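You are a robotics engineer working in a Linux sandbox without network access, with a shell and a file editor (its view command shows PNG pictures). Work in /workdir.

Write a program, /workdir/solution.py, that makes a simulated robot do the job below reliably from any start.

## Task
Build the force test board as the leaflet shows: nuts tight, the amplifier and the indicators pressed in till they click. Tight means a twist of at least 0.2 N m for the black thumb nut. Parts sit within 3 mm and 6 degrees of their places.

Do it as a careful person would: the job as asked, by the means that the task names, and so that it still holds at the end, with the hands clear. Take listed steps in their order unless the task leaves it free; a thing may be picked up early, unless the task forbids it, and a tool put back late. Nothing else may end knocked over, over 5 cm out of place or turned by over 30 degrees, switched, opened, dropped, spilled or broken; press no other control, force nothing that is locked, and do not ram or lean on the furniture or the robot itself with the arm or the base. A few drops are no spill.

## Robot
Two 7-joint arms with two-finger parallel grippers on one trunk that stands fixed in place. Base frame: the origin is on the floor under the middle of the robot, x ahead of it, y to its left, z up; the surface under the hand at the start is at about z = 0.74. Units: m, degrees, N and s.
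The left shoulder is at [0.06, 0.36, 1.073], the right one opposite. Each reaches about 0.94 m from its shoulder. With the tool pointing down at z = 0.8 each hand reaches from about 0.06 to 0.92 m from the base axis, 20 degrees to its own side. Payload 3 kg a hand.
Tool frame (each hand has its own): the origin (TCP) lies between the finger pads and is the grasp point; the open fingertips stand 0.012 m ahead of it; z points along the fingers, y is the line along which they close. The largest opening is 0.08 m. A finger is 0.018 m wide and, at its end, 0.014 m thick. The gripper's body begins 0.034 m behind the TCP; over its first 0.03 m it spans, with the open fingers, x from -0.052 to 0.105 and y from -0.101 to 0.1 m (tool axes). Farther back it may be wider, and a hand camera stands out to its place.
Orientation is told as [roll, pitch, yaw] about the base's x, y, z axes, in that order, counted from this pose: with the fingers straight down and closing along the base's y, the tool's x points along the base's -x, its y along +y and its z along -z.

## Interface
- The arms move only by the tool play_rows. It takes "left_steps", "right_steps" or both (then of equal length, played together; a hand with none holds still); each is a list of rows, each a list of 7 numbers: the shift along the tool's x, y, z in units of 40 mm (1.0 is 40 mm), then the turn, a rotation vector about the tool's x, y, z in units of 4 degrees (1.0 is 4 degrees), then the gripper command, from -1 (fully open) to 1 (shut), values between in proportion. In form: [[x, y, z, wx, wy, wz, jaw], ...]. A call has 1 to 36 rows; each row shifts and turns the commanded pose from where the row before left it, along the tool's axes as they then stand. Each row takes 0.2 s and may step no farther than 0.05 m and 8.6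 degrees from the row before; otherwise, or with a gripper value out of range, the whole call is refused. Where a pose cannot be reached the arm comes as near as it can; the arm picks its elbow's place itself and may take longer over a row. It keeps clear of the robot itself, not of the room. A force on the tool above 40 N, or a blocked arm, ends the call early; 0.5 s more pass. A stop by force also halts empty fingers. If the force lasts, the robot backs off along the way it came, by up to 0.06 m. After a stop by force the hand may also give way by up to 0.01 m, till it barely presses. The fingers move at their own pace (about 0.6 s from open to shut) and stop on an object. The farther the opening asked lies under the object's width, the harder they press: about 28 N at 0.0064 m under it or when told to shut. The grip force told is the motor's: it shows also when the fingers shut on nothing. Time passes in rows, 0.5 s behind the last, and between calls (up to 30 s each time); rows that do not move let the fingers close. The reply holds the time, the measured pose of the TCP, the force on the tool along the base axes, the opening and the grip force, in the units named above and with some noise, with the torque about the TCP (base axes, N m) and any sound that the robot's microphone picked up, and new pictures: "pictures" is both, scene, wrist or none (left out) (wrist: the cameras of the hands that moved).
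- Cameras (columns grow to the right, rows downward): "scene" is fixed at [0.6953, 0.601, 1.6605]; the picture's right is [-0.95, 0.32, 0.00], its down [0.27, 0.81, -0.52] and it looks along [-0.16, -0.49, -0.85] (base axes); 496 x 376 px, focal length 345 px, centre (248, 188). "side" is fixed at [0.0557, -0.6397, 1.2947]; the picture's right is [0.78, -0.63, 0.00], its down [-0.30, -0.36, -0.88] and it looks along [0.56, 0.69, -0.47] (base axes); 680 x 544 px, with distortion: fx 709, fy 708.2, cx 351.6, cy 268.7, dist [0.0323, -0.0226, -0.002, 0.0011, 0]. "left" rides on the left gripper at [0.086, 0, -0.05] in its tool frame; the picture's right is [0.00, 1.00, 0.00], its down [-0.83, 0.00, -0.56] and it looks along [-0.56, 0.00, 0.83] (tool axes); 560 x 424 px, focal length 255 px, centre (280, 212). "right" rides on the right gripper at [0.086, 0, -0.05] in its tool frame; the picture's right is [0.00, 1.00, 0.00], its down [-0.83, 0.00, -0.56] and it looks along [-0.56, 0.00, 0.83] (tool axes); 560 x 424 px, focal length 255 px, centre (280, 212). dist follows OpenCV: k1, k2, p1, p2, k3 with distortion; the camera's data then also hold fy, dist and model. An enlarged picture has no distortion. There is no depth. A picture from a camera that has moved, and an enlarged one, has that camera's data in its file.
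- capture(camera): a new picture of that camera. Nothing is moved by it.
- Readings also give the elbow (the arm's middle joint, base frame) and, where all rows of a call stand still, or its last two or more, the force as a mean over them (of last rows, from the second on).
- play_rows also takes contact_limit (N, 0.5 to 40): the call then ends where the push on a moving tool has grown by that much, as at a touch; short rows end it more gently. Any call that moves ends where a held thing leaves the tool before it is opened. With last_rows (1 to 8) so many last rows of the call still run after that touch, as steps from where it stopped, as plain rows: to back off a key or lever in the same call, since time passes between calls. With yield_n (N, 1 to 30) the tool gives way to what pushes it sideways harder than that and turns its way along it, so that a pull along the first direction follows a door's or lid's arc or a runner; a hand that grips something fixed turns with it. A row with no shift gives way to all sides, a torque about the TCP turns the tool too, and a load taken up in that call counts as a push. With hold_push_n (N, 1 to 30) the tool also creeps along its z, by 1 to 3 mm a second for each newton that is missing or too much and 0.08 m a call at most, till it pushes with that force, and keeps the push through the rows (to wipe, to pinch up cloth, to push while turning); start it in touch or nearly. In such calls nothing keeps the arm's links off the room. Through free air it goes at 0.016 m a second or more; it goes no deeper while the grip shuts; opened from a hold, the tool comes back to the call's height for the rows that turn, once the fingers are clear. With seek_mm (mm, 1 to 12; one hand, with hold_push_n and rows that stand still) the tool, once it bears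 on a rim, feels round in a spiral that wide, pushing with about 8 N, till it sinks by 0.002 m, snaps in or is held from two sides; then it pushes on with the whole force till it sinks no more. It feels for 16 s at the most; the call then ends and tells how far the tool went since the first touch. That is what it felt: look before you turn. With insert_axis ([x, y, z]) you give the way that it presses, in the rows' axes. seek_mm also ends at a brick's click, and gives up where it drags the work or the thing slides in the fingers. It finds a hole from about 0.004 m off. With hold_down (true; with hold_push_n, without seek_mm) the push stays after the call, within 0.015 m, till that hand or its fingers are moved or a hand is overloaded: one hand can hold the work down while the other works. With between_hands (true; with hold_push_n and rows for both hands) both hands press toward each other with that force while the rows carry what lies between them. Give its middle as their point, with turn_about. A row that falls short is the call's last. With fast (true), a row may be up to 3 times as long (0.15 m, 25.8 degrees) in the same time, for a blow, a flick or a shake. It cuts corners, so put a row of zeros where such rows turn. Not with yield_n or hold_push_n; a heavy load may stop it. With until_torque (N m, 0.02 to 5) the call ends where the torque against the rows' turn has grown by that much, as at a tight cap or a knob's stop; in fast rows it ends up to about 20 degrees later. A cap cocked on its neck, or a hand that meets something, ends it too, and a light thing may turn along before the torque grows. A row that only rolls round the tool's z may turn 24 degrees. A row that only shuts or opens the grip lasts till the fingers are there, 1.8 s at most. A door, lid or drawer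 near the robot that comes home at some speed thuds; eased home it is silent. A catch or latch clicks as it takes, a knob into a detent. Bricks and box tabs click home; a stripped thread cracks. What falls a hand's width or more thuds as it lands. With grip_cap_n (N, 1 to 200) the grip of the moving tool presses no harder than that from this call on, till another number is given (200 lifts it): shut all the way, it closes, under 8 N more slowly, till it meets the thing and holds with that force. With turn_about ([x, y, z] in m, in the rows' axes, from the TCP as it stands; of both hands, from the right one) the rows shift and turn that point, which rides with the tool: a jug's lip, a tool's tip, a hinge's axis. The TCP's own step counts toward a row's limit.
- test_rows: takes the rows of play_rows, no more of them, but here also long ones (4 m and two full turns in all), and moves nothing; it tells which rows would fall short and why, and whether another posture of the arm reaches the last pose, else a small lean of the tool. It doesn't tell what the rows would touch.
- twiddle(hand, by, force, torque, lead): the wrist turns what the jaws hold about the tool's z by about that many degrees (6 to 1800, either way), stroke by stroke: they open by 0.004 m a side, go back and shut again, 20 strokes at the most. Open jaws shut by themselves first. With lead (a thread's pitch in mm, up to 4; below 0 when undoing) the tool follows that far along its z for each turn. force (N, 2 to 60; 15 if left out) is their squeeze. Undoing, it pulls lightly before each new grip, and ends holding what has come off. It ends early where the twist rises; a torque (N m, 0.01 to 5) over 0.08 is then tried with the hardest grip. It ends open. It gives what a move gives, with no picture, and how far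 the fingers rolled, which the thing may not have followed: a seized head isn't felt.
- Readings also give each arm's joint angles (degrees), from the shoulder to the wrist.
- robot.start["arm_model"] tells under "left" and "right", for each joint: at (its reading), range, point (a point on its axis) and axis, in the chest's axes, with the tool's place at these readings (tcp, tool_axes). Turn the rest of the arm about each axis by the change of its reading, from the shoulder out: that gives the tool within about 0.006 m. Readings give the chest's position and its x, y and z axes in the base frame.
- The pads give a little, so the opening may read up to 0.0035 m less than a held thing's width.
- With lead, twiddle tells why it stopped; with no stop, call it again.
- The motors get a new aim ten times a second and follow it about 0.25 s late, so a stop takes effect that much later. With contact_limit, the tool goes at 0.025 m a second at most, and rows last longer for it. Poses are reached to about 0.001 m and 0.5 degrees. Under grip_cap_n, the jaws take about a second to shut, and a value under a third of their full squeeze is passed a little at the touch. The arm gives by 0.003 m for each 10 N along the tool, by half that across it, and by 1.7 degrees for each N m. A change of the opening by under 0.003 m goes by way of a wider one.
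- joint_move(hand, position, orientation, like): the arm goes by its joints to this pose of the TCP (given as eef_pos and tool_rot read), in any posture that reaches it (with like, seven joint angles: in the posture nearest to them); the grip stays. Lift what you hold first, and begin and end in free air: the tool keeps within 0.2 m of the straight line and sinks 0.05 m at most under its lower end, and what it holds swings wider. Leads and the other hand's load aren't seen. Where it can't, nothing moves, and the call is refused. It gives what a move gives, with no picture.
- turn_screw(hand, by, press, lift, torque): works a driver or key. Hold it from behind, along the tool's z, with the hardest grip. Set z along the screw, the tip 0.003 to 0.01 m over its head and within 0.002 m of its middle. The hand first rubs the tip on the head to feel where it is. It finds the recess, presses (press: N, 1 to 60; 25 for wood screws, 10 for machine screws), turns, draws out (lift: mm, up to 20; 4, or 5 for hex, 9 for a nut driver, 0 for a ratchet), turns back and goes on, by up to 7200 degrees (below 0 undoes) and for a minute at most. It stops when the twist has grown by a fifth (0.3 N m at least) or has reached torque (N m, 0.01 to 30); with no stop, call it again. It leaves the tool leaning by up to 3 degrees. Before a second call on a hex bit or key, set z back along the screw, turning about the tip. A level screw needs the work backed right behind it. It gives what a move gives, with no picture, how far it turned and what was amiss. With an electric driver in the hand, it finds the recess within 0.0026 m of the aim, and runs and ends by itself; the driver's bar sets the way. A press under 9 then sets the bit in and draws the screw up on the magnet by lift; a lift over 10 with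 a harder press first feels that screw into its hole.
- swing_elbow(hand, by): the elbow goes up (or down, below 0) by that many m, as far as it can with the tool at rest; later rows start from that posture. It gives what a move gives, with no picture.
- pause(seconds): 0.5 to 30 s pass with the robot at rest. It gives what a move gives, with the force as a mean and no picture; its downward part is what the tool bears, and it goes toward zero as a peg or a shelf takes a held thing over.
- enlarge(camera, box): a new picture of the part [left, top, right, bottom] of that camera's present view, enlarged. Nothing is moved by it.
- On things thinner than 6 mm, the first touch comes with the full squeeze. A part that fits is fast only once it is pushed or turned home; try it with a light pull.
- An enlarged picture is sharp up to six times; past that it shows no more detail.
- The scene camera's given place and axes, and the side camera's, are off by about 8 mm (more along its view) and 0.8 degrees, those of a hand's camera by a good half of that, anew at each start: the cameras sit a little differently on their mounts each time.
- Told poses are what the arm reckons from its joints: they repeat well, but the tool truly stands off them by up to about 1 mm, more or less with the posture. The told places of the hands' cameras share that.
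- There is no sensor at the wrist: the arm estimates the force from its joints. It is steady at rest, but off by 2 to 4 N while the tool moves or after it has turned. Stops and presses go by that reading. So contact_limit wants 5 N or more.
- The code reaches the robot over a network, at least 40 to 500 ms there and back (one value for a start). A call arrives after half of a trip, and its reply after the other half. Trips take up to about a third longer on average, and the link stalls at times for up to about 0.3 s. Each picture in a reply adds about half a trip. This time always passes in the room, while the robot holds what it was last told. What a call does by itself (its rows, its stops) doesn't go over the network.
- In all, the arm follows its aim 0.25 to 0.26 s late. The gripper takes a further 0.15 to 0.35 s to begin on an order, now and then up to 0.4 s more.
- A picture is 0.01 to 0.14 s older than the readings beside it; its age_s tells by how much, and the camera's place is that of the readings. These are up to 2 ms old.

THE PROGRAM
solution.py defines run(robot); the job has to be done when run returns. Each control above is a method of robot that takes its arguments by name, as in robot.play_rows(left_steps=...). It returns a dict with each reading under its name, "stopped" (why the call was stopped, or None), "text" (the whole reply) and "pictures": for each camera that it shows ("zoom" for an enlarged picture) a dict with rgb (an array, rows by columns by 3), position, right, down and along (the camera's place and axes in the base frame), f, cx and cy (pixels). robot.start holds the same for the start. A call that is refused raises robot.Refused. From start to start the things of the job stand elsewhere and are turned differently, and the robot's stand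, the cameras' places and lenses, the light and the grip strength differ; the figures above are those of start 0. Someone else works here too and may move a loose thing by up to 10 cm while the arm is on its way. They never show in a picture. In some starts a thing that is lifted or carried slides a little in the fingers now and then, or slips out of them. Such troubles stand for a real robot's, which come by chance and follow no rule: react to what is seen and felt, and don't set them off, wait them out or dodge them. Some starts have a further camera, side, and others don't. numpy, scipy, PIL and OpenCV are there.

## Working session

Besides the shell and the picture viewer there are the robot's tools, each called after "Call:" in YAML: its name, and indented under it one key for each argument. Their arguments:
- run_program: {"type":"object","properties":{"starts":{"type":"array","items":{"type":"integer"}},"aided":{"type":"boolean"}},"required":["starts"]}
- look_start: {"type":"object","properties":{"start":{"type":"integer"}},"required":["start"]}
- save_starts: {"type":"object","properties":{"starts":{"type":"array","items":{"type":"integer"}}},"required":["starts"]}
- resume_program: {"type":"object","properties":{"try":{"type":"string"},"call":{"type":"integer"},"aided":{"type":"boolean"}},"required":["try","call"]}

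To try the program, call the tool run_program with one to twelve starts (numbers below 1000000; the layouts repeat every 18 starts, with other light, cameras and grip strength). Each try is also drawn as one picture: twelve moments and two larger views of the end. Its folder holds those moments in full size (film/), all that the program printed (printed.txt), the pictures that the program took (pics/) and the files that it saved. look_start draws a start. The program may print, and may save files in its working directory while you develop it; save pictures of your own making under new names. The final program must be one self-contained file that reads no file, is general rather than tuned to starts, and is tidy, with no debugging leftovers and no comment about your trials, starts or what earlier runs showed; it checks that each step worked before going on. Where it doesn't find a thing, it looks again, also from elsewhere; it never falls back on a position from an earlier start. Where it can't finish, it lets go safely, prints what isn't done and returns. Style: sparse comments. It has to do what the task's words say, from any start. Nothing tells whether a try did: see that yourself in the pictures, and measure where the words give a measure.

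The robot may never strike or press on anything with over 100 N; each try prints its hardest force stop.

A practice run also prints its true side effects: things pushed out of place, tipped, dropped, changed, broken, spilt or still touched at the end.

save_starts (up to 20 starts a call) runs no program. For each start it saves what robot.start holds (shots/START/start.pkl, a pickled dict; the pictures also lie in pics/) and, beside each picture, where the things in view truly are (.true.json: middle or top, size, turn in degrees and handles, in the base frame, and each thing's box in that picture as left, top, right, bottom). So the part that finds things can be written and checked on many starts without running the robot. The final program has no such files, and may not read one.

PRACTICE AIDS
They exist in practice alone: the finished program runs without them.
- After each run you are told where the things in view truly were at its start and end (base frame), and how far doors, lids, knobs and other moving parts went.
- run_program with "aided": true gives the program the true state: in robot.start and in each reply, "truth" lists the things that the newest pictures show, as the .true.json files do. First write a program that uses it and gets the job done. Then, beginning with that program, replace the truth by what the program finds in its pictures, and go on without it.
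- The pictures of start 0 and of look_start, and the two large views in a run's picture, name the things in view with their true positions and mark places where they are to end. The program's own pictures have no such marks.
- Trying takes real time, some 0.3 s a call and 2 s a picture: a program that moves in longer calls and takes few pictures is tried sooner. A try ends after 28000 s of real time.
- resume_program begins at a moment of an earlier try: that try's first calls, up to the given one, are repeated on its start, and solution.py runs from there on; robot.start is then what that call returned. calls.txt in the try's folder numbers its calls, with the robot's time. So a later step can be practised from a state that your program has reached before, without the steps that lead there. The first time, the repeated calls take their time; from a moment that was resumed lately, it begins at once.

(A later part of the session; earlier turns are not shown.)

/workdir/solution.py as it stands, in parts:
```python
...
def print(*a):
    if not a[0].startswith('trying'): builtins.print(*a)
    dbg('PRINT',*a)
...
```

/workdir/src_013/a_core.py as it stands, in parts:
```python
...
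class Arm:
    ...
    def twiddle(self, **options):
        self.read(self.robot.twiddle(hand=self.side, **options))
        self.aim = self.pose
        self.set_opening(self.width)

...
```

```bash
cd /workdir && for s in 63 64 65 66 68 69 70 71 72; do echo "== $s $(tail -1 runs/016_start$s/log.txt)"; grep -E "PRINT trying|UNWIND|go FAILED" runs/016_start$s/log.txt | cut -c1-110; done; for s in 65 71; do grep "   >" runs/016_start$s/log.txt | grep -viE "TOUCH|heard: snap|pushed|seek|sank|creep" | cut -c1-260 | head; done
```

```text
== 63  907.0 END cpu 67.45 MB 270
== 64 1278.0 END cpu 165.3 MB 272
 238.2 PRINT trying again: the load cell isn't where it was seen
 331.7 PRINT trying again: the brass spacer has moved
 363.2 PRINT trying again: the thumb nut isn't where it was seen
 391.1 PRINT trying again: no room for the fingers round the brass spacer
 458.2 PRINT trying again: the brass spacer has slipped out
 556.7 PRINT trying again: the brass spacer isn't where it was seen
 563.1 PRINT trying again: the brass spacer isn't where it was seen
 642.0 PRINT trying again: the thumb nut isn't where it was seen
 649.2 PRINT trying again: the thumb nut isn't where it was seen
 655.9 PRINT trying again: the thumb nut isn't where it was seen
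 668.7 PRINT trying again: the thumb nut isn't where it was seen
 681.2 PRINT trying again: the thumb nut isn't where it was seen
1001.4  UNWIND left  [-78.2, -38.6, 131.9, 85.3, 16.0, 63.5, -99.2]
1001.4  go FAILED left the hand didn't get there ([392.6 -337.6 798.8] t165 h12 y12) at ([387.9 -267.6 1024.7]
1001.4 PRINT trying again: the hand didn't get there
== 65 1020.0 END cpu 124.6 MB 273
 459.4 PRINT trying again: the thumb nut isn't where it was seen
 916.9 PRINT trying again: the red indicator isn't home
== 66  913.4 END cpu 71.4 MB 277
== 68 1098.8 END cpu 86.41 MB 268
 147.2 PRINT trying again: no room to let go of the amplifier as it is held
 170.4 PRINT trying again: no room to let go of the amplifier as it is held
 194.5 PRINT trying again: no room to let go of the amplifier as it is held
 275.7 PRINT trying again: the rubber damper has moved
 472.8 PRINT trying again: the brass spacer isn't where it was seen
 493.8 PRINT trying again: the brass spacer isn't where it was seen
 570.6 PRINT trying again: the thumb nut isn't where it was seen
 578.2 PRINT trying again: the thumb nut isn't where it was seen
== 69  982.3 END cpu 98.95 MB 270
 364.2 PRINT trying again: the thumb nut isn't where it was seen
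 389.9 PRINT trying again: the thumb nut isn't where it was seen
 696.8  go FAILED right the hand was stopped on its way ([578.8 104.6 845.5] t150 h-31 y-31) at ([598.6 13.7 8
 696.8 PRINT trying again: the hand was stopped on its way
 706.5  UNWIND right  [-16.8, -41.4, -7.0, 151.3, -5.2, 69.8, -20.1]
 706.5  go FAILED right the hand didn't get there ([704.1 -95.8 823.0] t140 h-60 y-60) at ([360.5 -500.2 1102.
 917.4 PRINT trying again: no place to look from
== 70 1005.8 END cpu 70.27 MB 283
 252.3 PRINT trying again: the load cell has moved
== 71  945.3 END cpu 72.13 MB 274
== 72  940.5 END cpu 89.54 MB 278
 132.9 PRINT trying again: the rubber damper isn't where it was seen
 226.1 PRINT trying again: the load cell isn't where it was seen
 412.1 PRINT trying again: the thumb nut isn't where it was seen
 725.1    > r [590.5 199.9 819.2] F [-1.3, 0.0, -0.8] w26.4 stopped in row 9 (right hand): the force on the tool passed its limit at 40 N (the readings are from after the stop); the commanded pose is now the measured one
 951.6    > l [577.2 52.2 860.7] F [1.6, -0.6, 0.1] w13.1 heard: pop
 707.0    > r [638.9 150.6 817.2] F [1.1, 1.3, -2.2] w36.8 stopped in row 13 (right hand): the force on the tool passed its limit at 40 N (the readings are from after the stop); the commanded pose is now the measured one
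```

```bash
cd /workdir && awk '$1>690 && $1<790' runs/016_start65/log.txt | cut -c1-240; echo; awk '$1>660 && $1<770' runs/016_start71/log.txt | cut -c1-240
```

```text
 704.8  screwed True  right [36.4, 56.9, 16.4, 62.8, -15.5, 62.5, -142.0]
 706.0  board pic[100] s0.86 d[0.3 0.1 0.1] 0.0deg [0.6 -1.4 -0.5] -0.72
 706.0  gauge thumb nut 1 pic[100] s0.68 d[-0.3 0.2 0.1] 0.1deg h 0.1
 725.1    > r [590.5 199.9 819.2] F [-1.3, 0.0, -0.8] w26.4 stopped in row 9 (right hand): the force on the tool passed its limit at 40 N (the readings are from after the stop); the commanded pose is now the measured one
 728.5  screwed False  right [51.7, 55.6, -8.4, 63.7, 8.1, 60.9, -9.1]
 732.3  board pic[101] s0.81 d[0.1 1.1 -0.0] 0.1deg [0.8 -0.3 -0.5] -0.79
 732.3  gauge thumb nut 1 pic[101] s0.65 d[-0.1 0.3 0.7] 0.2deg h 0.7
 761.8  screwed True  right [39.9, 56.2, 10.7, 62.9, -10.2, 61.5, -113.9]
 762.9  board pic[102] s0.80 d[-0.0 0.2 0.0] 0.0deg [0.8 -0.1 -0.5] -0.77
 762.9  gauge thumb nut 1 pic[102] s0.67 d[-0.3 0.1 0.6] 0.3deg h 0.6
 762.9 DONE thumb nut 1 
 767.3 INSPECT red indicator ([20.3 -267.3 -3.3] t90 h113 y-68) s0.90 -> red indicator ([18.4 -261.3 0.8] t0 h-69 y112) s0.93 [103, 104] 
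 767.3  plan right w14 pitch0 at [-0.0 -0.0 7.2] tilt0 yaw172  to None strain 0.2 crowd 0.0
 778.1  pick pic[105] s0.78 d[1.0 -0.2 -0.0] 0.0deg w13.1 g24 
 781.1  hand pic106 s0.80 moved [-0.2 0.1 -0.5] 0.1deg
 781.1  board pic[106] s0.86 d[-0.1 -0.0 -0.1] 0.0deg [0.7 -0.1 -0.6] -0.75
 781.1  lined [602.1 78.2 814.9] tilt0 yaw-166 lift 4.5 i 2
 786.1  let go [602.9 78.1 816.9] w13.1 click False
 789.9  board pic[107] s0.87 d[-0.2 0.0 -0.0] 0.0deg [0.5 -0.1 -0.7] -0.76
 789.9  gauge red indicator 2 pic[107] s0.74 d[-0.0 -0.2 1.3] 0.1deg h 1.3
 789.9  press

 689.6  screwed True  right [41.1, 56.0, 0.5, 62.5, -0.6, 61.7, -153.4]
 691.0  board pic[89] s0.92 d[-0.1 -0.2 0.0] 0.0deg [-1.3 0.0 -0.3] -0.32
 691.0  gauge thumb nut 1 pic[89] s0.60 d[0.5 -0.6 -0.2] 0.2deg h -0.2
 707.0    > r [638.9 150.6 817.2] F [1.1, 1.3, -2.2] w36.8 stopped in row 13 (right hand): the force on the tool passed its limit at 40 N (the readings are from after the stop); the commanded pose is now the measured one
 709.9  screwed False  right [56.6, 58.5, -25.4, 62.6, 24.2, 63.6, -1.2]
 714.2  board pic[90] s0.88 d[-0.0 0.2 -0.1] 0.0deg [-1.3 0.2 -0.4] -0.31
 714.2  gauge thumb nut 1 pic[90] s0.62 d[0.3 -0.6 -0.5] 0.2deg h -0.5
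 744.8  screwed True  right [44.1, 56.0, -4.5, 62.6, 4.5, 61.8, -125.8]
 746.2  board pic[91] s0.85 d[-0.0 0.3 -0.0] 0.0deg [-1.4 0.5 -0.4] -0.31
 746.2  gauge thumb nut 1 pic[91] s0.66 d[0.2 -0.2 -0.9] 0.2deg h -0.9
 746.2 DONE thumb nut 1 
 751.6 INSPECT red indicator ([144.1 -264.8 0.8] t0 h153 y4) s0.84 -> red indicator ([143.7 -264.1 0.8] t0 h9 y154) s0.92 [92, 93] 
 751.6  plan right w14 pitch0 at [-0.0 -0.0 7.2] tilt0 yaw169  to None strain 0.1 crowd 0.0
 763.9  pick pic[94] s0.80 d[0.2 -0.2 0.0] 0.0deg w12.8 g45 
 767.3  hand pic95 s0.69 moved [0.1 0.1 0.1] 0.4deg
 767.3  board pic[95] s0.91 d[-0.0 0.1 -0.0] 0.1deg [-1.4 0.6 -0.5] -0.24
 767.3  lined [651.1 28.6 815.2] tilt0 yaw150 lift 3.5 i 2
```

```bash
cd /workdir && awk '$1>865 && $1<990' runs/016_start65/log.txt | cut -c1-240
```

```text
 866.8  board pic[119] s0.75 d[0.3 -0.1 -0.0] 0.0deg [0.7 -0.1 -0.8] -0.84
 866.8  gauge red indicator 1 pic[119] s0.76 d[-0.2 0.2 2.0] 0.1deg h 2.0
 866.8  press
 870.5    > r [602.6 132.7 832.4] F [0.8, 0.2, 1.4] w0.0 heard: snap | stopped in row 9 (right hand): TOUCH
 873.0  board pic[120] s0.78 d[-0.1 0.1 0.0] 0.0deg [0.6 -0.0 -0.8] -0.83
 873.0  gauge red indicator 1 pic[120] s0.72 d[0.1 0.0 -0.3] 0.1deg h -0.3
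 873.0 DONE red indicator 1 
 877.3 INSPECT red indicator ([193.9 -344.8 -9.2] t0 h-178 y-3) s0.75 -> red indicator ([194.0 -344.5 -9.2] t0 h-132 y32) s0.86 [121, 122] 
 877.3  plan right w14 pitch0 at [-0.0 -0.0 7.2] tilt0 yaw2  to None strain 0.1 crowd 0.0
 886.9  pick pic[123] s0.77 d[-1.2 -0.3 -0.0] 0.0deg w12.9 g24 
 890.7  hand pic124 s0.70 moved [-0.1 0.1 0.1] 0.2deg
 890.7  board pic[124] s0.81 d[-0.4 -0.2 0.1] 0.0deg [0.2 -0.3 -0.7] -0.88
 890.7  lined [577.1 51.1 815.5] tilt0 yaw74 lift 3.5 i 3
 895.6    > r [577.2 51.2 817.3] F [0.0, 0.6, 1.2] w12.9 stopped in row 7 (right hand): TOUCH
 895.6  let go [577.2 51.2 817.3] w12.9 click False
 899.5  board pic[125] s0.71 d[0.2 -1.7 -0.0] 0.0deg [0.4 -2.0 -0.7] -0.88
 899.5  gauge red indicator 3 pic[125] s0.61 d[-0.0 0.4 2.7] 0.0deg h 2.7
 899.5  press
 903.2    > r [577.7 49.6 832.3] F [0.9, 0.0, -0.6] w0.0 heard: snap
 905.7  board pic[126] s0.77 d[-0.1 -1.7 0.1] 0.0deg [0.3 -3.7 -0.7] -0.85
 905.7  gauge red indicator 3 pic[126] s0.44 d[-0.3 0.4 3.0] 0.0deg h 3.0
 905.7  press
 911.5  board pic[127] s0.73 d[-0.1 -1.7 -0.0] 0.0deg [0.2 -5.4 -0.7] -0.86
 911.5  gauge red indicator 3 pic[127] s0.39 d[-0.5 0.4 4.4] 0.1deg h None
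 914.2  board pic[128] s0.79 d[0.0 1.7 0.0] 0.0deg [0.2 -3.7 -0.7] -0.88
 914.2  gauge red indicator 3 pic[128] s0.05 d[-0.1 0.0 5.4] 0.0deg h None
 916.9  board pic[129] s0.73 d[-0.0 -1.7 0.0] 0.0deg [0.2 -5.4 -0.7] -0.85
 916.9  gauge red indicator 3 pic[129] s0.08 d[-0.1 -0.1 9.1] 0.0deg h None
 916.9 NOT FAST red indicator 3 the red indicator isn't home
 916.9 PRINT trying again: the red indicator isn't home
 929.1 stock [130, 131, 132] indr -67,-168 t0 0.80; damr -28,21 t108 0.61; indr -12,-53 t25 0.54; damr -86,-302 t47 0.52; nutt -71,336 t90 0.52; damr -87,-335 t90 0.51; damr -87,-237 t47 0.50; damr 93,97 t64 0.46; damr -68,360 t90 0.45; dam
 941.7 INSPECT red indicator ([-12.0 -54.0 47.9] t25 h177 y-3) s0.54 -> red indicator ([-12.5 -54.0 46.6] t0 h-152 y6) s0.63 [133, 134] 
 941.7  plan left w14 pitch0 at [-0.0 -0.0 13.2] tilt0 yaw51  to None strain 0.1 crowd 0.0
 951.6    > l [577.2 52.2 860.7] F [1.6, -0.6, 0.1] w13.1 heard: pop
 951.6  pick pic[135] s0.72 d[-0.1 0.5 -0.0] 0.0deg w13.1 g24 
 956.2  hand pic136 s0.66 moved [0.0 -0.0 -0.3] 0.3deg
 956.2  board pic[136] s0.32 d[-0.3 -2.4 0.1] 0.1deg [0.2 -5.4 -0.7] -0.85
 956.2  lined [577.1 46.1 821.1] tilt0 yaw-91 lift 0.5 i 3
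 960.8    > l [577.5 46.2 827.8] F [0.7, 2.1, 2.0] w13.1 stopped in row 5 (left hand): TOUCH
 969.4    > l [576.9 51.1 820.3] F [-1.3, 0.7, -0.9] w13.1 the left tool went since the first touch: [-0.0008, 0.005, -0.0072] | heard: snap | stopped in row 4 (left hand): it sank and bears again, or is held from two sides; the commanded p
 969.4  let go [576.9 51.1 820.3] w13.1 click True
 973.3  board pic[137] s0.61 d[-0.2 1.7 0.1] 0.0deg [-0.0 -3.7 -0.6] -0.87
 973.3  gauge red indicator 3 pic[137] s0.62 d[-0.1 0.3 -2.9] 0.2deg h -2.9
 973.3 DONE red indicator 3 
 982.9 INSPECT red indicator ([-67.3 -168.4 0.8] t0 h153 y-39) s0.80 -> red indicator ([-66.7 -168.2 0.8] t0 h15 y-157) s0.93 [138, 139] 
 982.9  plan left w14 pitch0 at [-0.0 -0.0 7.2] tilt0 yaw-97  to None strain 0.0 crowd 0.0
```

```bash
cd /workdir && for d in runs/01[36]_start*; do echo -n "${d: -2}: "; grep -oE " g[0-9]+" $d/log.txt | sort | uniq -c | tr '\n' ' '; echo; done; ls dev; cut -c1-220 runs/014_start57/log.txt | tail -40; echo; cut -c1-220 runs/015_start57/log.txt | tail -60
```

```text
55: 
56: 
57: 
58: 
59: 
60: 
61: 
62: 
63:      14  g35       1  g36 
64:       2  g0       1  g29       2  g39      14  g40 
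65:       1  g23      16  g24 
66:      14  g28       1  g29 
67:       1  g33 
68:       1  g0       1  g31      18  g32 
69:      17  g42 
70:       1  g0      15  g28 
71:       1  g44      14  g45       1  g46 
72:       4  g20      11  g21       1  g22 
data.py
ex1.py
ex2.py
ex3.py
ex4.py
ex5.py
ex6.py
ex7.py
ex8.py
exlib.py
log.py
only2.py
pic.py
show.py
sub.py
t_black.py
t_cal.py
t_cast.py
t_col.py
t_dim.py
t_fing.py
t_hand.py
t_leaf.py
t_nap.py
t_ortho.py
t_part.py
t_plan.py
t_sur.py
wrap.py
3 3 {'p': [640.0, -40.4, 820.7], 'rot': [-0.4, 0.1, -109.2], 'F': [-1.8, -2.6, 0.7], 'T': [-0.23, 0.07, 0.21], 'w': 0.0264, 'g': 35.0, 'j7': 100.6, 't': 751.6, 'stop': None, 'snd': []} [([640.0, -40.0, 812.0], 69.0, 0)]
3 4 {'p': [640.1, -40.1, 820.8], 'rot': [-0.5, 0.1, -127.3], 'F': [0.6, -2.9, 2.3], 'T': [0.09, 0.2, 0.36], 'w': 0.0258, 'g': 35.0, 'j7': 118.4, 't': 753.9, 'stop': None, 'snd': []} [([640.0, -40.0, 812.0], 69.0, 0)]
again {'p': [640.1, -40.1, 820.8], 'rot': [-0.5, 0.1, -127.4], 'F': [-1.6, -1.0, 1.5], 'T': [-0.52, -0.18, 0.54], 'w': 0.0258, 'g': 35.7, 'j7': 118.5, 't': 756.2, 'stop': None, 'snd': []}
open {'p': [640.1, -40.2, 820.8], 'rot': [-0.4, 0.0, -127.4], 'F': [0.7, -2.2, 1.8], 'T': [-0.26, -0.01, 0.37], 'w': 0.0369, 'g': 0.0, 'j7': 118.6, 't': 758.1, 'stop': None, 'snd': []} [([640.0, -40.0, 812.0], 69.0, 0)]
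rest {'p': [640.1, -40.2, 820.8], 'rot': [-0.5, 0.0, -127.4], 'F': [0.6, -2.7, 2.2], 'T': [-0.25, -0.01, 0.38], 'w': 0.0369, 'g': 0.1, 'j7': 118.6, 't': 760.2, 'stop': None, 'snd': []}
back {'p': [640.7, -40.3, 820.8], 'rot': [0.1, 0.6, -37.6], 'F': [-0.1, 0.0, 1.0], 'T': [-0.3, -0.02, -0.11], 'w': 0.0369, 'g': 0.1, 'j7': 29.0, 't': 762.4, 'stop': None, 'snd': []}
shut {'p': [640.4, -40.7, 820.8], 'rot': [0.1, 0.6, -37.6], 'F': [-1.8, -2.7, 1.4], 'T': [-0.08, 0.07, -0.06], 'w': 0.0258, 'g': 34.7, 'j7': 29.0, 't': 763.8, 'stop': None, 'snd': []} [([640.0, -40.0, 812.0], 69.0, 0)]
4 0 {'p': [640.2, -40.7, 820.8], 'rot': [0.0, 0.5, -55.1], 'F': [-1.4, -0.5, 1.7], 'T': [-0.39, 0.16, 0.12], 'w': 0.026, 'g': 35.0, 'j7': 46.4, 't': 766.1, 'stop': None, 'snd': []} [([640.0, -40.0, 812.0], 68.0, 0)]
4 1 {'p': [640.3, -41.1, 820.9], 'rot': [0.0, 0.5, -73.6], 'F': [-0.3, -1.0, 0.8], 'T': [-0.15, -0.01, 0.12], 'w': 0.0262, 'g': 34.4, 'j7': 64.8, 't': 768.5, 'stop': None, 'snd': []} [([640.0, -40.0, 812.0], 68.0, 0)]
4 2 {'p': [640.1, -40.6, 821.0], 'rot': [0.0, 0.4, -91.3], 'F': [1.2, -1.7, 1.4], 'T': [-0.13, 0.18, 0.38], 'w': 0.0258, 'g': 34.8, 'j7': 82.5, 't': 770.8, 'stop': None, 'snd': []} [([640.0, -40.0, 812.0], 68.0, 0)]
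4 3 {'p': [640.1, -40.2, 821.1], 'rot': [-0.2, 0.4, -109.3], 'F': [-0.8, -0.3, 1.7], 'T': [-0.33, -0.23, 0.31], 'w': 0.0262, 'g': 34.4, 'j7': 100.6, 't': 773.1, 'stop': None, 'snd': []} [([640.0, -40.0, 812.0], 68.0, 0)]
4 4 {'p': [640.0, -40.6, 821.1], 'rot': [-0.5, -0.1, -127.2], 'F': [-3.7, -4.7, 1.2], 'T': [0.05, -0.15, 0.39], 'w': 0.0258, 'g': 34.8, 'j7': 118.4, 't': 775.4, 'stop': None, 'snd': []} [([640.0, -40.0, 812.0], 68.0, 0)]
again {'p': [640.0, -40.5, 821.1], 'rot': [-0.5, -0.1, -127.5], 'F': [-1.3, -4.4, 2.4], 'T': [0.11, -0.18, 0.32], 'w': 0.0258, 'g': 35.4, 'j7': 118.7, 't': 777.7, 'stop': None, 'snd': []}
open {'p': [640.0, -40.6, 821.1], 'rot': [-0.5, -0.1, -127.5], 'F': [0.6, -1.1, 1.4], 'T': [-0.18, 0.01, 0.12], 'w': 0.0369, 'g': 0.1, 'j7': 118.7, 't': 779.8, 'stop': None, 'snd': []} [([640.0, -40.0, 812.0], 68.0, 0)]
rest {'p': [640.0, -40.5, 821.1], 'rot': [-0.5, -0.1, -127.5], 'F': [0.6, -0.9, 1.2], 'T': [-0.15, 0.03, 0.13], 'w': 0.0369, 'g': 0.1, 'j7': 118.7, 't': 781.9, 'stop': None, 'snd': []}
back {'p': [640.5, -40.4, 820.9], 'rot': [0.2, 0.5, -37.7], 'F': [-0.2, -0.3, 0.7], 'T': [0.0, 0.19, 0.04], 'w': 0.0369, 'g': 0.0, 'j7': 29.2, 't': 784.1, 'stop': None, 'snd': []}
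shut {'p': [640.3, -40.6, 821.0], 'rot': [0.1, 0.5, -37.7], 'F': [-1.1, -1.8, 1.4], 'T': [-0.02, 0.1, 0.16], 'w': 0.0258, 'g': 35.5, 'j7': 29.2, 't': 785.5, 'stop': None, 'snd': []} [([640.0, -40.0, 812.0], 68.0, 0)]
5 0 {'p': [640.1, -40.5, 821.0], 'rot': [0.1, 0.4, -55.2], 'F': [0.8, -1.3, 2.2], 'T': [-0.25, 0.15, 0.11], 'w': 0.0258, 'g': 35.1, 'j7': 46.7, 't': 787.8, 'stop': None, 'snd': []} [([640.0, -40.0, 812.0], 67.0, 0)]
5 1 {'p': [640.0, -40.3, 821.1], 'rot': [0.1, 0.4, -73.6], 'F': [0.9, -1.5, 0.9], 'T': [-0.05, -0.1, 0.14], 'w': 0.0262, 'g': 35.3, 'j7': 65.0, 't': 790.1, 'stop': None, 'snd': []} [([640.0, -40.0, 812.0], 67.0, 0)]
5 2 {'p': [640.1, -40.1, 821.0], 'rot': [-0.4, 0.7, -91.4], 'F': [-1.6, -1.8, 1.2], 'T': [0.0, -0.15, 0.24], 'w': 0.026, 'g': 35.2, 'j7': 82.6, 't': 792.4, 'stop': None, 'snd': []} [([640.0, -40.0, 812.0], 67.0, 0)]
5 3 {'p': [640.1, -40.3, 821.0], 'rot': [-0.4, 0.2, -109.1], 'F': [-0.2, -1.5, 1.9], 'T': [-0.23, -0.18, 0.46], 'w': 0.0262, 'g': 35.4, 'j7': 100.5, 't': 794.7, 'stop': None, 'snd': []} [([640.0, -40.0, 812.0], 67.0, 0)]
5 4 {'p': [640.0, -40.5, 821.3], 'rot': [-0.4, 0.2, -127.5], 'F': [-2.3, -1.5, 1.7], 'T': [-0.25, -0.06, 0.39], 'w': 0.0258, 'g': 34.6, 'j7': 118.6, 't': 797.0, 'stop': None, 'snd': []} [([640.0, -40.0, 812.0], 67.0, 0)]
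again {'p': [640.1, -40.5, 821.2], 'rot': [-0.4, 0.2, -127.6], 'F': [-0.6, -2.2, 2.6], 'T': [0.1, -0.04, 0.18], 'w': 0.0258, 'g': 35.1, 'j7': 118.6, 't': 799.4, 'stop': None, 'snd': []}
open {'p': [640.1, -40.5, 821.2], 'rot': [-0.4, 0.2, -127.6], 'F': [0.1, -0.7, 1.5], 'T': [-0.03, -0.2, 0.18], 'w': 0.0359, 'g': 0.0, 'j7': 118.6, 't': 800.8, 'stop': None, 'snd': []} [([640.0, -40.0, 812.0], 67.0, 0)]
rest {'p': [640.1, -40.5, 821.2], 'rot': [-0.4, 0.2, -127.6], 'F': [0.1, -0.5, 2.0], 'T': [-0.11, -0.22, 0.14], 'w': 0.0359, 'g': 0.1, 'j7': 118.6, 't': 802.9, 'stop': None, 'snd': []}
back {'p': [640.4, -41.0, 820.9], 'rot': [0.2, 0.5, -37.5], 'F': [-1.2, -1.4, 1.1], 'T': [-0.21, -0.25, 0.13], 'w': 0.0359, 'g': 0.1, 'j7': 28.8, 't': 805.1, 'stop': None, 'snd': []}
shut {'p': [640.5, -40.9, 820.8], 'rot': [0.2, 0.5, -37.6], 'F': [-1.2, 0.0, 1.2], 'T': [-0.18, -0.15, 0.02], 'w': 0.0258, 'g': 34.7, 'j7': 28.9, 't': 806.5, 'stop': None, 'snd': []} [([640.0, -40.0, 812.0], 67.0, 0)]
undo 0 {'p': [640.7, -41.1, 820.8], 'rot': [0.2, 0.5, -35.0], 'F': [1.0, -1.6, 0.2], 'T': [-0.01, 0.06, -0.18], 'w': 0.0258, 'g': 35.2, 'j7': 26.3, 't': 808.6, 'stop': None, 'snd': []} [([640.0, -40.0, 812.0], 67.0, 0)]
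undo 1 {'p': [640.7, -41.0, 820.8], 'rot': [0.2, 0.5, -32.1], 'F': [-1.3, -0.5, 0.9], 'T': [-0.14, 0.03, -0.15], 'w': 0.026, 'g': 35.0, 'j7': 23.5, 't': 810.7, 'stop': None, 'snd': []} [([640.0, -40.0, 812.0], 67.0, 0)]
undo 2 {'p': [640.8, -41.0, 820.8], 'rot': [0.1, 0.5, -29.0], 'F': [1.6, -0.4, 1.6], 'T': [-0.25, 0.24, -0.16], 'w': 0.0262, 'g': 35.2, 'j7': 20.4, 't': 812.8, 'stop': None, 'snd': []} [([640.0, -40.0, 812.0], 69.0, 0)]
undo 3 {'p': [640.7, -40.9, 820.8], 'rot': [0.2, 0.4, -26.0], 'F': [3.4, -1.0, 0.8], 'T': [-0.44, 0.25, -0.15], 'w': 0.0262, 'g': 35.4, 'j7': 17.6, 't': 814.9, 'stop': None, 'snd': []} [([640.0, -40.0, 812.0], 72.0, 0)]
undo 4 {'p': [640.7, -40.9, 820.8], 'rot': [0.1, 0.4, -23.0], 'F': [0.7, 0.3, 0.7], 'T': [-0.39, 0.09, -0.1], 'w': 0.0262, 'g': 35.2, 'j7': 14.5, 't': 817.0, 'stop': None, 'snd': []} [([640.0, -40.0, 812.0], 74.0, 0)]
undo 5 {'p': [640.7, -40.9, 820.8], 'rot': [0.1, 0.4, -20.0], 'F': [0.7, -0.3, 0.9], 'T': [-0.14, 0.13, -0.06], 'w': 0.0262, 'g': 35.3, 'j7': 11.6, 't': 819.1, 'stop': None, 'snd': []} [([640.0, -40.0, 812.0], 77.0, 0)]
undo 6 {'p': [640.7, -40.8, 820.8], 'rot': [0.2, 0.4, -16.9], 'F': [0.8, 0.9, -0.9], 'T': [-0.09, 0.1, -0.07], 'w': 0.0262, 'g': 35.1, 'j7': 8.5, 't': 821.2, 'stop': None, 'snd': []} [([640.0, -40.0, 812.0], 81.0, 0)]
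undo 7 {'p': [640.7, -40.8, 820.8], 'rot': [0.1, 0.4, -13.7], 'F': [-0.8, 0.5, 1.0], 'T': [-0.21, 0.25, 0.08], 'w': 0.0262, 'g': 34.9, 'j7': 5.3, 't': 823.3, 'stop': None, 'snd': []} [([640.0, -40.0, 812.0], 84.0, 0)]
undo 8 {'p': [640.7, -40.8, 820.8], 'rot': [0.2, 0.4, -10.9], 'F': [-0.1, 0.7, -0.4], 'T': [-0.39, 0.23, 0.08], 'w': 0.0262, 'g': 35.3, 'j7': 2.5, 't': 825.4, 'stop': None, 'snd': []} [([640.0, -40.0, 812.0], 87.0, 0)]
undo 9 {'p': [640.7, -40.7, 820.8], 'rot': [0.2, 0.4, -7.8], 'F': [-0.8, -0.3, 1.0], 'T': [0.01, 0.2, 0.01], 'w': 0.0262, 'g': 35.4, 'j7': -0.7, 't': 827.5, 'stop': None, 'snd': []} [([640.0, -40.0, 812.0], 90.0, 0)]
undo 10 {'p': [640.7, -40.7, 820.8], 'rot': [0.2, 0.4, -4.9], 'F': [0.6, 0.3, 0.8], 'T': [-0.2, 0.29, 0.06], 'w': 0.0262, 'g': 35.1, 'j7': -3.5, 't': 829.6, 'stop': None, 'snd': []} [([640.0, -40.0, 812.0], 93.0, 0)]
undo 11 {'p': [640.8, -40.7, 820.8], 'rot': [0.2, 0.4, -1.9], 'F': [0.1, -0.1, 0.1], 'T': [-0.25, 0.08, -0.05], 'w': 0.0262, 'g': 35.0, 'j7': -6.4, 't': 831.7, 'stop': None, 'snd': []} [([640.0, -40.0, 812.0], 96.0, 0)]
open {'p': [640.8, -40.7, 820.9], 'rot': [0.2, 0.4, -1.9], 'F': [0.5, -0.9, 0.1], 'T': [-0.22, 0.17, -0.11], 'w': 0.036, 'g': 0.1, 'j7': -6.5, 't': 833.5, 'stop': None, 'snd': []} [([640.0, -40.0, 812.0], 96.0, 0)]

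seat p[640.0, -40.7, 820.2] yaw-25.2 F[0.0, -0.8, 0.4] Tz0.06 w25.8 g35 j7 52.0 t677.1   [(812, 167.0, 0)]
seat p[640.5, -40.7, 819.4] yaw-16.6 F[-0.2, -0.6, 1.4] Tz0.31 w26.2 g35 j7 44.6 t683.2   [(812, 69.0, 0)]
seat p[640.2, -40.7, 819.3] yaw-16.2 F[-0.1, -0.9, 0.2] Tz0.33 w26.2 g35 j7 44.0 t688.9   [(812, 68.0, 0)]
seat p[640.6, -41.0, 819.5] yaw-16.1 F[0.0, -2.2, 1.7] Tz0.44 w26.2 g35 j7 44.1 t694.8   [(812, 67.0, 0)]
r24 p[640.4, -40.8, 820.3] yaw44.2 F[1.2, 1.5, 0.6] Tz-0.21 w25.8 g36 j7 -9.4 t706.2   [(812, 69.0, 0)]
r24 p[640.4, -40.9, 820.3] yaw38.8 F[-0.6, -0.6, 1.1] Tz0.19 w25.8 g34 j7 -4.5 t711.2   [(812, 68.0, 0)]
r24 p[640.7, -40.8, 820.5] yaw38.3 F[0.5, 0.0, -0.4] Tz0.10 w26.0 g36 j7 -4.0 t715.9   [(812, 68.0, 0)]
r4 p[640.7, -40.7, 820.7] yaw44.0 F[-0.1, -0.9, -0.8] Tz-0.12 w25.8 g35 j7 -9.1 t730.7   [(812, 71.0, 0)]
r4 p[640.7, -40.7, 821.1] yaw39.0 F[-1.4, 0.1, 0.6] Tz0.14 w25.8 g35 j7 -4.8 t739.5   [(812, 69.0, 0)]
fast60 refused row 2 steps farther than a row can; nothing moved
deep p[640.5, -40.4, 817.5] yaw49.2 F[-0.2, -1.1, 1.6] Tz0.12 w26.0 g35 j7 -13.8 t757.8   [(812, 68.0, 0)]
deep p[640.0, -40.6, 817.5] yaw39.2 F[0.3, 1.0, -0.1] Tz0.05 w26.2 g36 j7 -5.0 t762.8   [(812, 62.0, 0)]
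shallow p[640.1, -40.5, 822.9] yaw49.0 F[-0.6, -0.5, -0.3] Tz0.09 w25.8 g35 j7 -13.6 t775.4   [(812, 62.0, 0)]
shallow p[640.6, -40.1, 823.0] yaw39.4 F[0.1, -0.4, 0.7] Tz0.07 w25.8 g35 j7 -5.1 t781.1   [(812, 62.0, 0)]
tw.3 p[639.6, -41.5, 820.8] yaw70.2 F[-0.9, 0.4, -0.6] Tz-0.14 w41.5 g0 j7 -32.5 t810.9  ['fingers rolled: 200.0'] [(812, 62.0, 0)]
tw.6 p[639.8, -40.7, 820.5] yaw70.2 F[-0.4, 1.2, -0.3] Tz-0.09 w39.9 g0 j7 -32.4 t838.8  ['fingers rolled: 200.0'] [(812, 61.0, 0)]
cap22 p[640.0, -40.8, 820.5] yaw43.6 F[0.9, -0.3, 0.5] Tz-0.12 w26.0 g20 j7 -8.8 t847.6   [(812, 62.0, 0)]
cap22 p[639.7, -40.9, 820.7] yaw38.8 F[0.1, -0.1, 0.5] Tz-0.15 w26.4 g19 j7 -4.4 t853.0   [(812, 62.0, 0)]
cap22 p[639.9, -40.9, 821.0] yaw38.4 F[-0.7, 0.2, 0.0] Tz-0.11 w26.4 g18 j7 -3.9 t858.4   [(812, 62.0, 0)]
cap22fast refused row 2 steps farther than a row can; nothing moved
up p[640.1, -40.9, 822.2] yaw5.0 F[0.2, -0.6, 1.1] Tz-0.22 w36.7 g0 j7 25.3 t880.3   [(812, -101.0, 0)]
up p[639.7, -41.6, 823.6] yaw5.0 F[0.3, -1.4, 1.5] Tz0.12 w36.0 g0 j7 25.5 t889.2   [(813, -171.0, 0)]
up p[640.0, -40.6, 824.9] yaw5.5 F[0.8, -0.4, 0.2] Tz-0.12 w35.9 g0 j7 25.2 t898.1   [(814, 118.0, 0)]
up p[640.5, -41.7, 826.0] yaw5.1 F[-0.3, -0.9, 0.3] Tz-0.10 w36.9 g0 j7 25.3 t906.8   [(815, 43.0, 0)]
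up p[640.1, -41.7, 827.4] yaw5.1 F[0.6, -0.4, 1.1] Tz0.09 w36.2 g0 j7 25.3 t915.3   [(816, -32.0, 0)]
up p[640.4, -41.6, 828.5] yaw5.3 F[-0.2, -0.6, 0.5] Tz0.00 w35.9 g0 j7 25.0 t923.6   [(817, -104.0, 0)]
up p[639.9, -40.7, 829.1] yaw5.2 F[-0.7, 0.5, 0.4] Tz0.00 w36.0 g0 j7 25.6 t932.3   [(818, -177.0, 0)]
up p[639.9, -41.1, 830.9] yaw5.6 F[0.3, 0.2, 0.8] Tz0.16 w36.0 g0 j7 25.1 t941.0   [(819, 109.0, 0)]
lift p[639.6, -41.0, 834.5] yaw5.7 F[0.3, -0.9, 1.0] Tz0.08 w25.8 g35 j7 24.9 t943.3   [(823, 110.0, 0)]
drop p[639.8, -40.9, 831.8] yaw5.7 F[-0.3, -0.3, 1.2] Tz0.21 w36.9 g0 j7 25.0 t945.8   [(819, 110.0, 0)]
down p[640.2, -40.5, 825.7] yaw141.5 F[-1.7, 1.8, 0.7] Tz-0.36 w36.2 g0 j7 -96.3 t956.5   [(818, -179.0, 0)]
down p[639.8, -40.9, 825.0] yaw141.0 F[-0.8, 1.6, -0.5] Tz-0.13 w36.9 g0 j7 -95.5 t965.5   [(817, -108.0, 0)]
down p[640.7, -41.4, 824.0] yaw141.1 F[1.3, 0.8, -0.3] Tz-0.14 w35.9 g0 j7 -95.9 t974.2   [(816, -37.0, 0)]
down p[639.8, -41.4, 822.7] yaw141.0 F[-0.6, 1.7, -0.9] Tz-0.34 w36.0 g0 j7 -95.5 t983.1   [(815, 35.0, 0)]
down p[639.8, -41.0, 821.2] yaw141.1 F[0.2, 0.9, -0.4] Tz-0.16 w36.7 g0 j7 -95.7 t992.1   [(814, 107.0, 0)]
down p[640.6, -41.3, 820.7] yaw141.2 F[-0.1, 1.1, 0.2] Tz-0.10 w36.4 g0 j7 -95.6 t1000.9   [(813, 178.0, 0)]
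down p[640.2, -40.9, 819.4] yaw140.9 F[-0.1, 2.2, -0.4] Tz-0.23 w36.7 g0 j7 -94.6 t1009.5   [(812, -111.0, 0)]
down p[639.3, -40.8, 818.9] yaw141.2 F[-1.8, 1.1, 0.4] Tz-0.31 w36.6 g0 j7 -95.1 t1018.4   [(812, 63.0, 0)]
down p[639.7, -41.0, 819.1] yaw141.3 F[-1.5, 1.1, 0.1] Tz-0.27 w36.7 g0 j7 -95.1 t1027.3   [(812, 60.0, 0)]
down p[639.9, -40.8, 819.5] yaw141.4 F[0.1, 1.3, -1.3] Tz-0.10 w36.0 g0 j7 -95.6 t1036.2   [(812, 59.0, 0)]
```

```bash
cd /workdir && cat dev/ex8.py; cat mk.sh; cat dev/sub.py; for s in 71 72; do grep -E "thumb nut|screwed" runs/016_start$s/log.txt | grep -E "gauge|screwed|DONE" | cut -c1-150; done; head -5 runs/016_start72/calls.txt; grep -n "" runs/016_start72/calls.txt | wc -l
```

```text
def run(robot):
    F=open('log.txt','w')
    def P(*a): print(*a,file=F,flush=True)
    st=robot.start; side='right'; last=[st]
    def read(rep):
        last[0]=rep
        return 'p%s yaw%.1f F%s Tz%.2f w%.1f g%.0f j7 %.1f t%.1f %s %s'%(np.round(np.array(rep[side+'_eef_pos'])*1e3,1).tolist(),rep[side+'_tool_rot'][2],rep[side+'_ft_force'],rep[side+'_ft_torque'][2],rep[side+'_width']*1e3,rep[side+'_finger_force'],rep[side+'_joint angles'][6],rep['time'],rep['stopped'] or '',[l for l in rep['text'].split('\n') if 'heard' in l or 'rolled' in l] or '')
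    def nut():
        rep=robot.capture(camera=side)
        t=rep['truth']; t=t['things'] if isinstance(t,dict) else t
        return [(round(o['centre'][2]*1e3),o.get('yaw'),o.get('tilt')) for o in t if 'nut' in o['name'] and o['centre'][2]>.8]
    def play(rows,**k):
        r=robot.play_rows(right_steps=[[float(x) for x in r] for r in rows],**k); last[0]=r; return r
    OPEN=1-0.0364/0.04
    def roll(deg,jaw,step=24,dz=0):
        n=int(np.ceil(abs(deg)/step)); return [[0,0,dz/40/n,0,0,deg/4/n,jaw]]*n
    def J(j): return [[0]*6+[j]]
    def home(j7,z=None):
        d=j7-last[0][side+'_joint angles'][6]
        dz=0 if z is None else last[0][side+'_eef_pos'][2]*1e3-z
        play(J(OPEN)+roll(d+1e-3,OPEN,dz=dz))
    home(-100)
    for i in range(4):
        P('seat',read(play(J(1)+roll(144,1,dz=.4 if i<2 else 0))),nut()); home(-100)
    def undo():
        home(0,820.7); play(J(1)+roll(-45,1)); home(-100)
    def own(name,step,n=3,z=None,deg=96,**k):
        undo()
        if z: home(-100,z)
        for i in range(n):
            try: P(name,read(play(J(1)+roll(deg,1,step),**k)),nut())
            except robot.Refused as e: P(name,'refused',e); break
            home(-100)
    own('r24',24); own('r4',4,2); own('fast60',48,fast=True); own('deep',24,2,818.2); own('shallow',24,2,823.5)
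    undo(); home(-45); P('tw.3',read(robot.twiddle(hand=side,by=200,torque=.3)),nut())
    undo(); home(-45); P('tw.6',read(robot.twiddle(hand=side,by=200,torque=.6,force=60)),nut())
    own('cap22',24,grip_cap_n=22); own('cap22fast',48,2,fast=True,grip_cap_n=22); play(J(OPEN),grip_cap_n=200)
    home(40,820.7)
    for i in range(8):
        P('up',read(play((J(1)+roll(-144,1,dz=-.5)+J(OPEN)+roll(144,OPEN))*2)),nut())
    P('lift',read(play(J(1)+[[0,0,-.1,0,0,0,1]]+J(1))),nut())
    P('drop',read(play([[0,0,.05,0,0,0,1]]+J(OPEN))),nut())
    home(-110,827)
    for i in range(10):
        P('down',read(play((J(1)+roll(144,1,dz=.5 if i<7 else 0)+J(OPEN)+roll(-144,OPEN))*2)),nut())
#!/bin/bash
# usage: mk.sh [extra dev file]  -> solution.py with the debug wrapper
cd /workdir; cat src/[a-z]_*.py dev/wrap.py "$@" > solution.py; python3 -m py_compile solution.py && python3 -m pyflakes solution.py 2>/dev/null | head
def sub(f,a,b):
    f=f if '/' in f else [g for g in __import__('glob').glob('/workdir/src/'+f+'_*.py')][0]
    s=open(f).read(); assert s.count(a)==1,(f,a,s.count(a)); open(f,'w').write(s.replace(a,b))
 478.9  gauge thumb nut 0 pic[81] s0.71 d[0.2 0.3 7.1] 0.3deg h 7.1
 553.5  screwed True  right [36.5, 34.4, -8.5, 101.4, 6.7, 44.7, -124.9]
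 554.9  gauge thumb nut 0 pic[82] s0.65 d[0.2 -0.2 -0.7] 0.2deg h -0.7
 586.0  screwed True  right [36.6, 34.4, -8.5, 101.6, 6.9, 44.4, -125.1]
 587.4  gauge thumb nut 0 pic[83] s0.59 d[0.2 -0.1 -0.9] 0.2deg h -0.9
 587.4 DONE thumb nut 0 
 620.3  gauge thumb nut 1 pic[88] s0.78 d[0.1 -0.7 6.8] 0.3deg h 6.8
 689.6  screwed True  right [41.1, 56.0, 0.5, 62.5, -0.6, 61.7, -153.4]
 691.0  gauge thumb nut 1 pic[89] s0.60 d[0.5 -0.6 -0.2] 0.2deg h -0.2
 709.9  screwed False  right [56.6, 58.5, -25.4, 62.6, 24.2, 63.6, -1.2]
 714.2  gauge thumb nut 1 pic[90] s0.62 d[0.3 -0.6 -0.5] 0.2deg h -0.5
 744.8  screwed True  right [44.1, 56.0, -4.5, 62.6, 4.5, 61.8, -125.8]
 746.2  gauge thumb nut 1 pic[91] s0.66 d[0.2 -0.2 -0.9] 0.2deg h -0.9
 746.2 DONE thumb nut 1 
 450.7  gauge thumb nut 0 pic[84] s0.77 d[-0.4 -0.2 7.7] 0.2deg h 7.7
 528.7  screwed True  right [24.8, 32.4, 10.9, 105.5, -8.4, 42.9, -109.7]
 529.9  gauge thumb nut 0 pic[85] s0.69 d[0.5 0.3 -0.5] 0.1deg h -0.5
 559.6  screwed True  right [25.6, 32.1, 10.1, 105.9, -8.1, 42.5, -109.8]
 560.8  gauge thumb nut 0 pic[86] s0.72 d[0.3 -0.2 -0.3] 0.1deg h -0.3
 560.8 DONE thumb nut 0 
 592.0  gauge thumb nut 1 pic[92] s0.75 d[0.3 -0.2 6.9] 0.2deg h 6.9
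 659.3  screwed True  right [39.4, 56.0, 11.5, 63.3, -10.7, 61.8, -114.0]
 660.5  gauge thumb nut 1 pic[93] s0.71 d[0.2 0.1 -0.6] 0.2deg h -0.6
 690.2  screwed True  right [38.5, 55.6, 12.8, 64.4, -12.3, 60.9, -113.0]
 691.4  gauge thumb nut 1 pic[94] s0.66 d[0.1 -0.4 -0.5] 0.2deg h -0.5
 691.4 DONE thumb nut 1 
1 2.6 s play_rows
2 4.3 s play_rows
3 4.4 s enlarge
4 7.0 s play_rows
5 7.1 s enlarge
487
```

```bash
cd /workdir && awk '$2>520 && $2<565' runs/016_start72/calls.txt | tr '\n' ';'; echo; awk '$2>550 && $2<590' runs/016_start71/calls.txt | tr '\n' ';'; ls runs/016_start72; grep -iE "nut" runs/016_start72/*.txt | grep -v log.txt | head
```

```text
278 520.8 s play_rows;279 526.2 s play_rows;280 527.0 s play_rows;281 528.7 s play_rows;282 529.9 s play_rows;283 530.0 s enlarge;284 530.9 s play_rows;285 532.0 s play_rows;286 534.8 s play_rows;287 536.2 s play_rows;288 541.0 s play_rows;289 546.5 s play_rows;290 551.7 s play_rows;291 557.0 s play_rows;292 557.8 s play_rows;293 559.6 s play_rows;294 560.8 s play_rows;295 560.8 s enlarge;296 562.9 s play_rows;297 563.0 s enlarge;298 564.8 s play_rows;299 564.8 s enlarge;
269 550.7 s play_rows;270 551.6 s play_rows;271 553.5 s play_rows;272 554.9 s play_rows;273 555.1 s enlarge;274 556.1 s play_rows;275 557.5 s play_rows;276 560.4 s play_rows;277 561.8 s play_rows;278 566.9 s play_rows;279 572.2 s play_rows;280 577.7 s play_rows;281 583.2 s play_rows;282 584.1 s play_rows;283 586.0 s play_rows;284 587.4 s play_rows;285 587.6 s enlarge;D.pkl
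W.pkl
calls.txt
film
film.png
log.txt
pics
printed.txt
solution.py
```

```bash
cd /workdir && cat > dev/ex9.py <<'E'
import numpy as np
def run(robot):
    F=open('log.txt','w')
    def P(*a): print(*a,file=F,flush=True)
    st=robot.start; side='right'; last=[st]
    def read(rep):
        return 'z%.1f yaw%.1f F%s Tz%.2f w%.1f g%.0f j7 %.1f t%.1f %s %s'%(rep[side+'_eef_pos'][2]*1e3,rep[side+'_tool_rot'][2],rep[side+'_ft_force'],rep[side+'_ft_torque'][2],rep[side+'_width']*1e3,rep[side+'_finger_force'],rep[side+'_joint angles'][6],rep['time'],(rep['stopped'] or '')[:110],[l for l in rep['text'].split('\n') if 'heard' in l or 'rolled' in l] or '')
    def nut():
        t=robot.capture(camera=side)['truth']; t=t['things'] if isinstance(t,dict) else t
        return [o.get('yaw') for o in t if 'nut' in o['name'] and o['centre'][2]>.8]
    def play(rows,**k):
        r=robot.play_rows(right_steps=[[float(x) for x in r] for r in rows],**k); last[0]=r; return r
    OPEN=1-0.0364/0.04
    def roll(deg,jaw,step=24,dz=0):
        n=int(np.ceil(abs(deg)/step)); return [[0,0,dz/40/n,0,0,deg/4/n,jaw]]*n
    def J(j): return [[0]*6+[j]]
    def home(j7=-110,z=None):
        d=j7-last[0][side+'_joint angles'][6]
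        dz=0 if z is None else last[0][side+'_eef_pos'][2]*1e3-z
        play(J(OPEN)+roll(d+1e-3,OPEN,dz=dz)+J(OPEN)*2)
    def undo(deg=45):
        home(z=819); play(J(1)+roll(-deg,1)+J(1),grip_cap_n=200); home()
    def own(name,n=4,z=819,**k):
        undo(); home(z=z); out=[]
        for i in range(n):
            r=play(J(1)+roll(190,1)+J(OPEN)+roll(-190,OPEN)+J(OPEN)*2,**k); out+=nut()
            if r['stopped']: out.append('STOP'); home(z=z)
        P(name,z,k,out,read(r))
    P('start',read(st),nut())
    for z in (818,819.5,821,822.5): own('own',z=z)
    strong=play(J(1)*2)[side+'_finger_force']>30
    for rep in range(2):
        undo(40); r=play(J(1)*2); P('ramp',read(r),nut())
        for i in range(22):
            r=play(roll(2.5,1)); T=[r[side+'_ft_torque'][2]]+[robot.pause(seconds=.5)[side+'_ft_torque'][2] for _ in range(2)]
            P(' ',r[side+'_tool_rot'][2],T,nut())
    for T in (.1,.15,.2,.25,.3,.4,.5)[:7 if strong else 4]:
        undo(35); play(J(1)*2); a=nut(); play(roll(3,1)); r=play(roll(54,1,1.5),until_torque=T); P('until',T,a,nut(),read(r))
    for cap in (5,10,15,21,30)[:5 if strong else 3]: own('cap',n=3,z=819.5,grip_cap_n=cap)
    undo(); home(-45,819.5); P('tw',read(robot.twiddle(hand=side,by=400,torque=.3,lead=1.25)),nut())
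E
cp dev/ex9.py solution.py
```

```text
(no output)
```

Call:
resume_program:
  try: "016_start71"
  call: 281
  aided: true

```text
start 71: the program ran to its end; ended at 1163 s after 348 calls; force stops 0; side effects: none; picture: runs/017_start71/film.png
truly, at the start (base frame, m): rubber damper middle [0.577, 0.387, 0.755], turned 172.0 degrees; load cell middle [0.804, 0.367, 0.758], turned 12.0 degrees; brass spacer middle [0.734, 0.418, 0.754], turned 118.0 degrees; rubber damper middle [0.715, 0.266, 0.755], turned 89.0 degrees; load cell middle [0.587, 0.246, 0.758], turned -8.0 degrees; brass spacer middle [0.621, 0.434, 0.754], turned -177.0 degrees; white lamp panel middle [0.765, 0.055, 0.766], turned -90.0 degrees; black thumb nut middle [0.613, -0.373, 0.747], turned -146.0 degrees; black thumb nut middle [0.765, -0.375, 0.747], turned 58.0 degrees; green amplifier middle [0.684, -0.356, 0.752], turned 38.0 degrees; red indicator middle [0.784, -0.209, 0.761], turned 159.0 degrees; red indicator middle [0.546, -0.066, 0.751], turned 143.0 degrees; green indicator middle [0.637, -0.295, 0.761], turned -164.0 degrees; red indicator middle [0.666, -0.231, 0.761], turned 12.0 degrees; red indicator middle [0.833, -0.104, 0.751], turned -86.0 degrees; force board base middle [0.64, 0.055, 0.786], turned -90.0 degrees
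truly, at the end (base frame, m): rubber damper middle [0.639, -0.041, 0.767], turned 140.0 degrees; load cell middle [0.638, -0.041, 0.78], turned -58.0 degrees; brass spacer middle [0.638, -0.04, 0.792], turned 141.0 degrees; rubber damper middle [0.641, 0.149, 0.767], turned 91.0 degrees; load cell middle [0.641, 0.149, 0.78], turned -11.0 degrees; brass spacer middle [0.641, 0.149, 0.792], turned 150.0 degrees; white lamp panel middle [0.639, 0.055, 0.801], turned -91.0 degrees; black thumb nut middle [0.639, -0.041, 0.812], turned 151.0 degrees; black thumb nut middle [0.765, -0.375, 0.747], turned 58.0 degrees; green amplifier middle [0.64, 0.054, 0.776], turned 89.0 degrees; red indicator middle [0.783, -0.209, 0.761], turned 159.0 degrees; red indicator middle [0.546, -0.066, 0.751], turned 143.0 degrees; green indicator middle [0.636, -0.295, 0.761], turned -164.0 degrees; red indicator middle [0.665, -0.231, 0.761], turned 12.0 degrees; red indicator middle [0.833, -0.104, 0.751], turned -86.0 degrees; force board base middle [0.64, 0.054, 0.786], turned -91.0 degrees
```

Call:
resume_program:
  try: "016_start72"
  call: 291
  aided: true

```text
start 72: the program ran to its end; ended at 988 s after 304 calls; force stops 0; side effects: none; picture: runs/018_start72/film.png
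truly, at the start (base frame, m): rubber damper middle [0.487, 0.003, 0.75], turned 37.0 degrees; load cell middle [0.547, 0.37, 0.758], turned -56.0 degrees; brass spacer middle [0.602, 0.261, 0.754], turned -75.0 degrees; rubber damper middle [0.489, 0.16, 0.75], turned -1.0 degrees; load cell middle [0.783, 0.432, 0.748], turned 74.0 degrees; brass spacer middle [0.655, 0.315, 0.754], turned -109.0 degrees; white lamp panel middle [0.715, 0.105, 0.766], turned -90.0 degrees; black thumb nut middle [0.615, -0.219, 0.757], turned -158.0 degrees; black thumb nut middle [0.625, -0.158, 0.757], turned -88.0 degrees; green amplifier middle [0.488, -0.253, 0.752], turned 75.0 degrees; red indicator middle [0.666, -0.195, 0.761], turned -98.0 degrees; red indicator middle [0.741, -0.171, 0.761], turned 137.0 degrees; green indicator middle [0.665, 0.024, 0.761], turned 151.0 degrees; red indicator middle [0.707, -0.321, 0.751], turned -130.0 degrees; red indicator middle [0.818, -0.103, 0.747], turned -86.0 degrees; force board base middle [0.59, 0.105, 0.786], turned -90.0 degrees
truly, at the end (base frame, m): rubber damper middle [0.589, 0.008, 0.767], turned 30.0 degrees; load cell middle [0.591, 0.199, 0.78], turned -49.0 degrees; brass spacer middle [0.589, 0.009, 0.792], turned -150.0 degrees; rubber damper middle [0.591, 0.199, 0.767], turned -4.0 degrees; load cell middle [0.59, 0.009, 0.78], turned 108.0 degrees; brass spacer middle [0.591, 0.199, 0.792], turned -111.0 degrees; white lamp panel middle [0.59, 0.104, 0.801], turned -91.0 degrees; black thumb nut middle [0.615, -0.219, 0.757], turned -158.0 degrees; black thumb nut middle [0.589, 0.009, 0.812], turned -96.0 degrees; green amplifier middle [0.59, 0.104, 0.776], turned 90.0 degrees; red indicator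 middle [0.666, -0.195, 0.761], turned -98.0 degrees; red indicator middle [0.741, -0.171, 0.761], turned 137.0 degrees; green indicator middle [0.665, 0.024, 0.761], turned 151.0 degrees; red indicator middle [0.707, -0.321, 0.751], turned -130.0 degrees; red indicator middle [0.818, -0.103, 0.747], turned -86.0 degrees; force board base middle [0.59, 0.104, 0.786], turned -90.0 degrees
```

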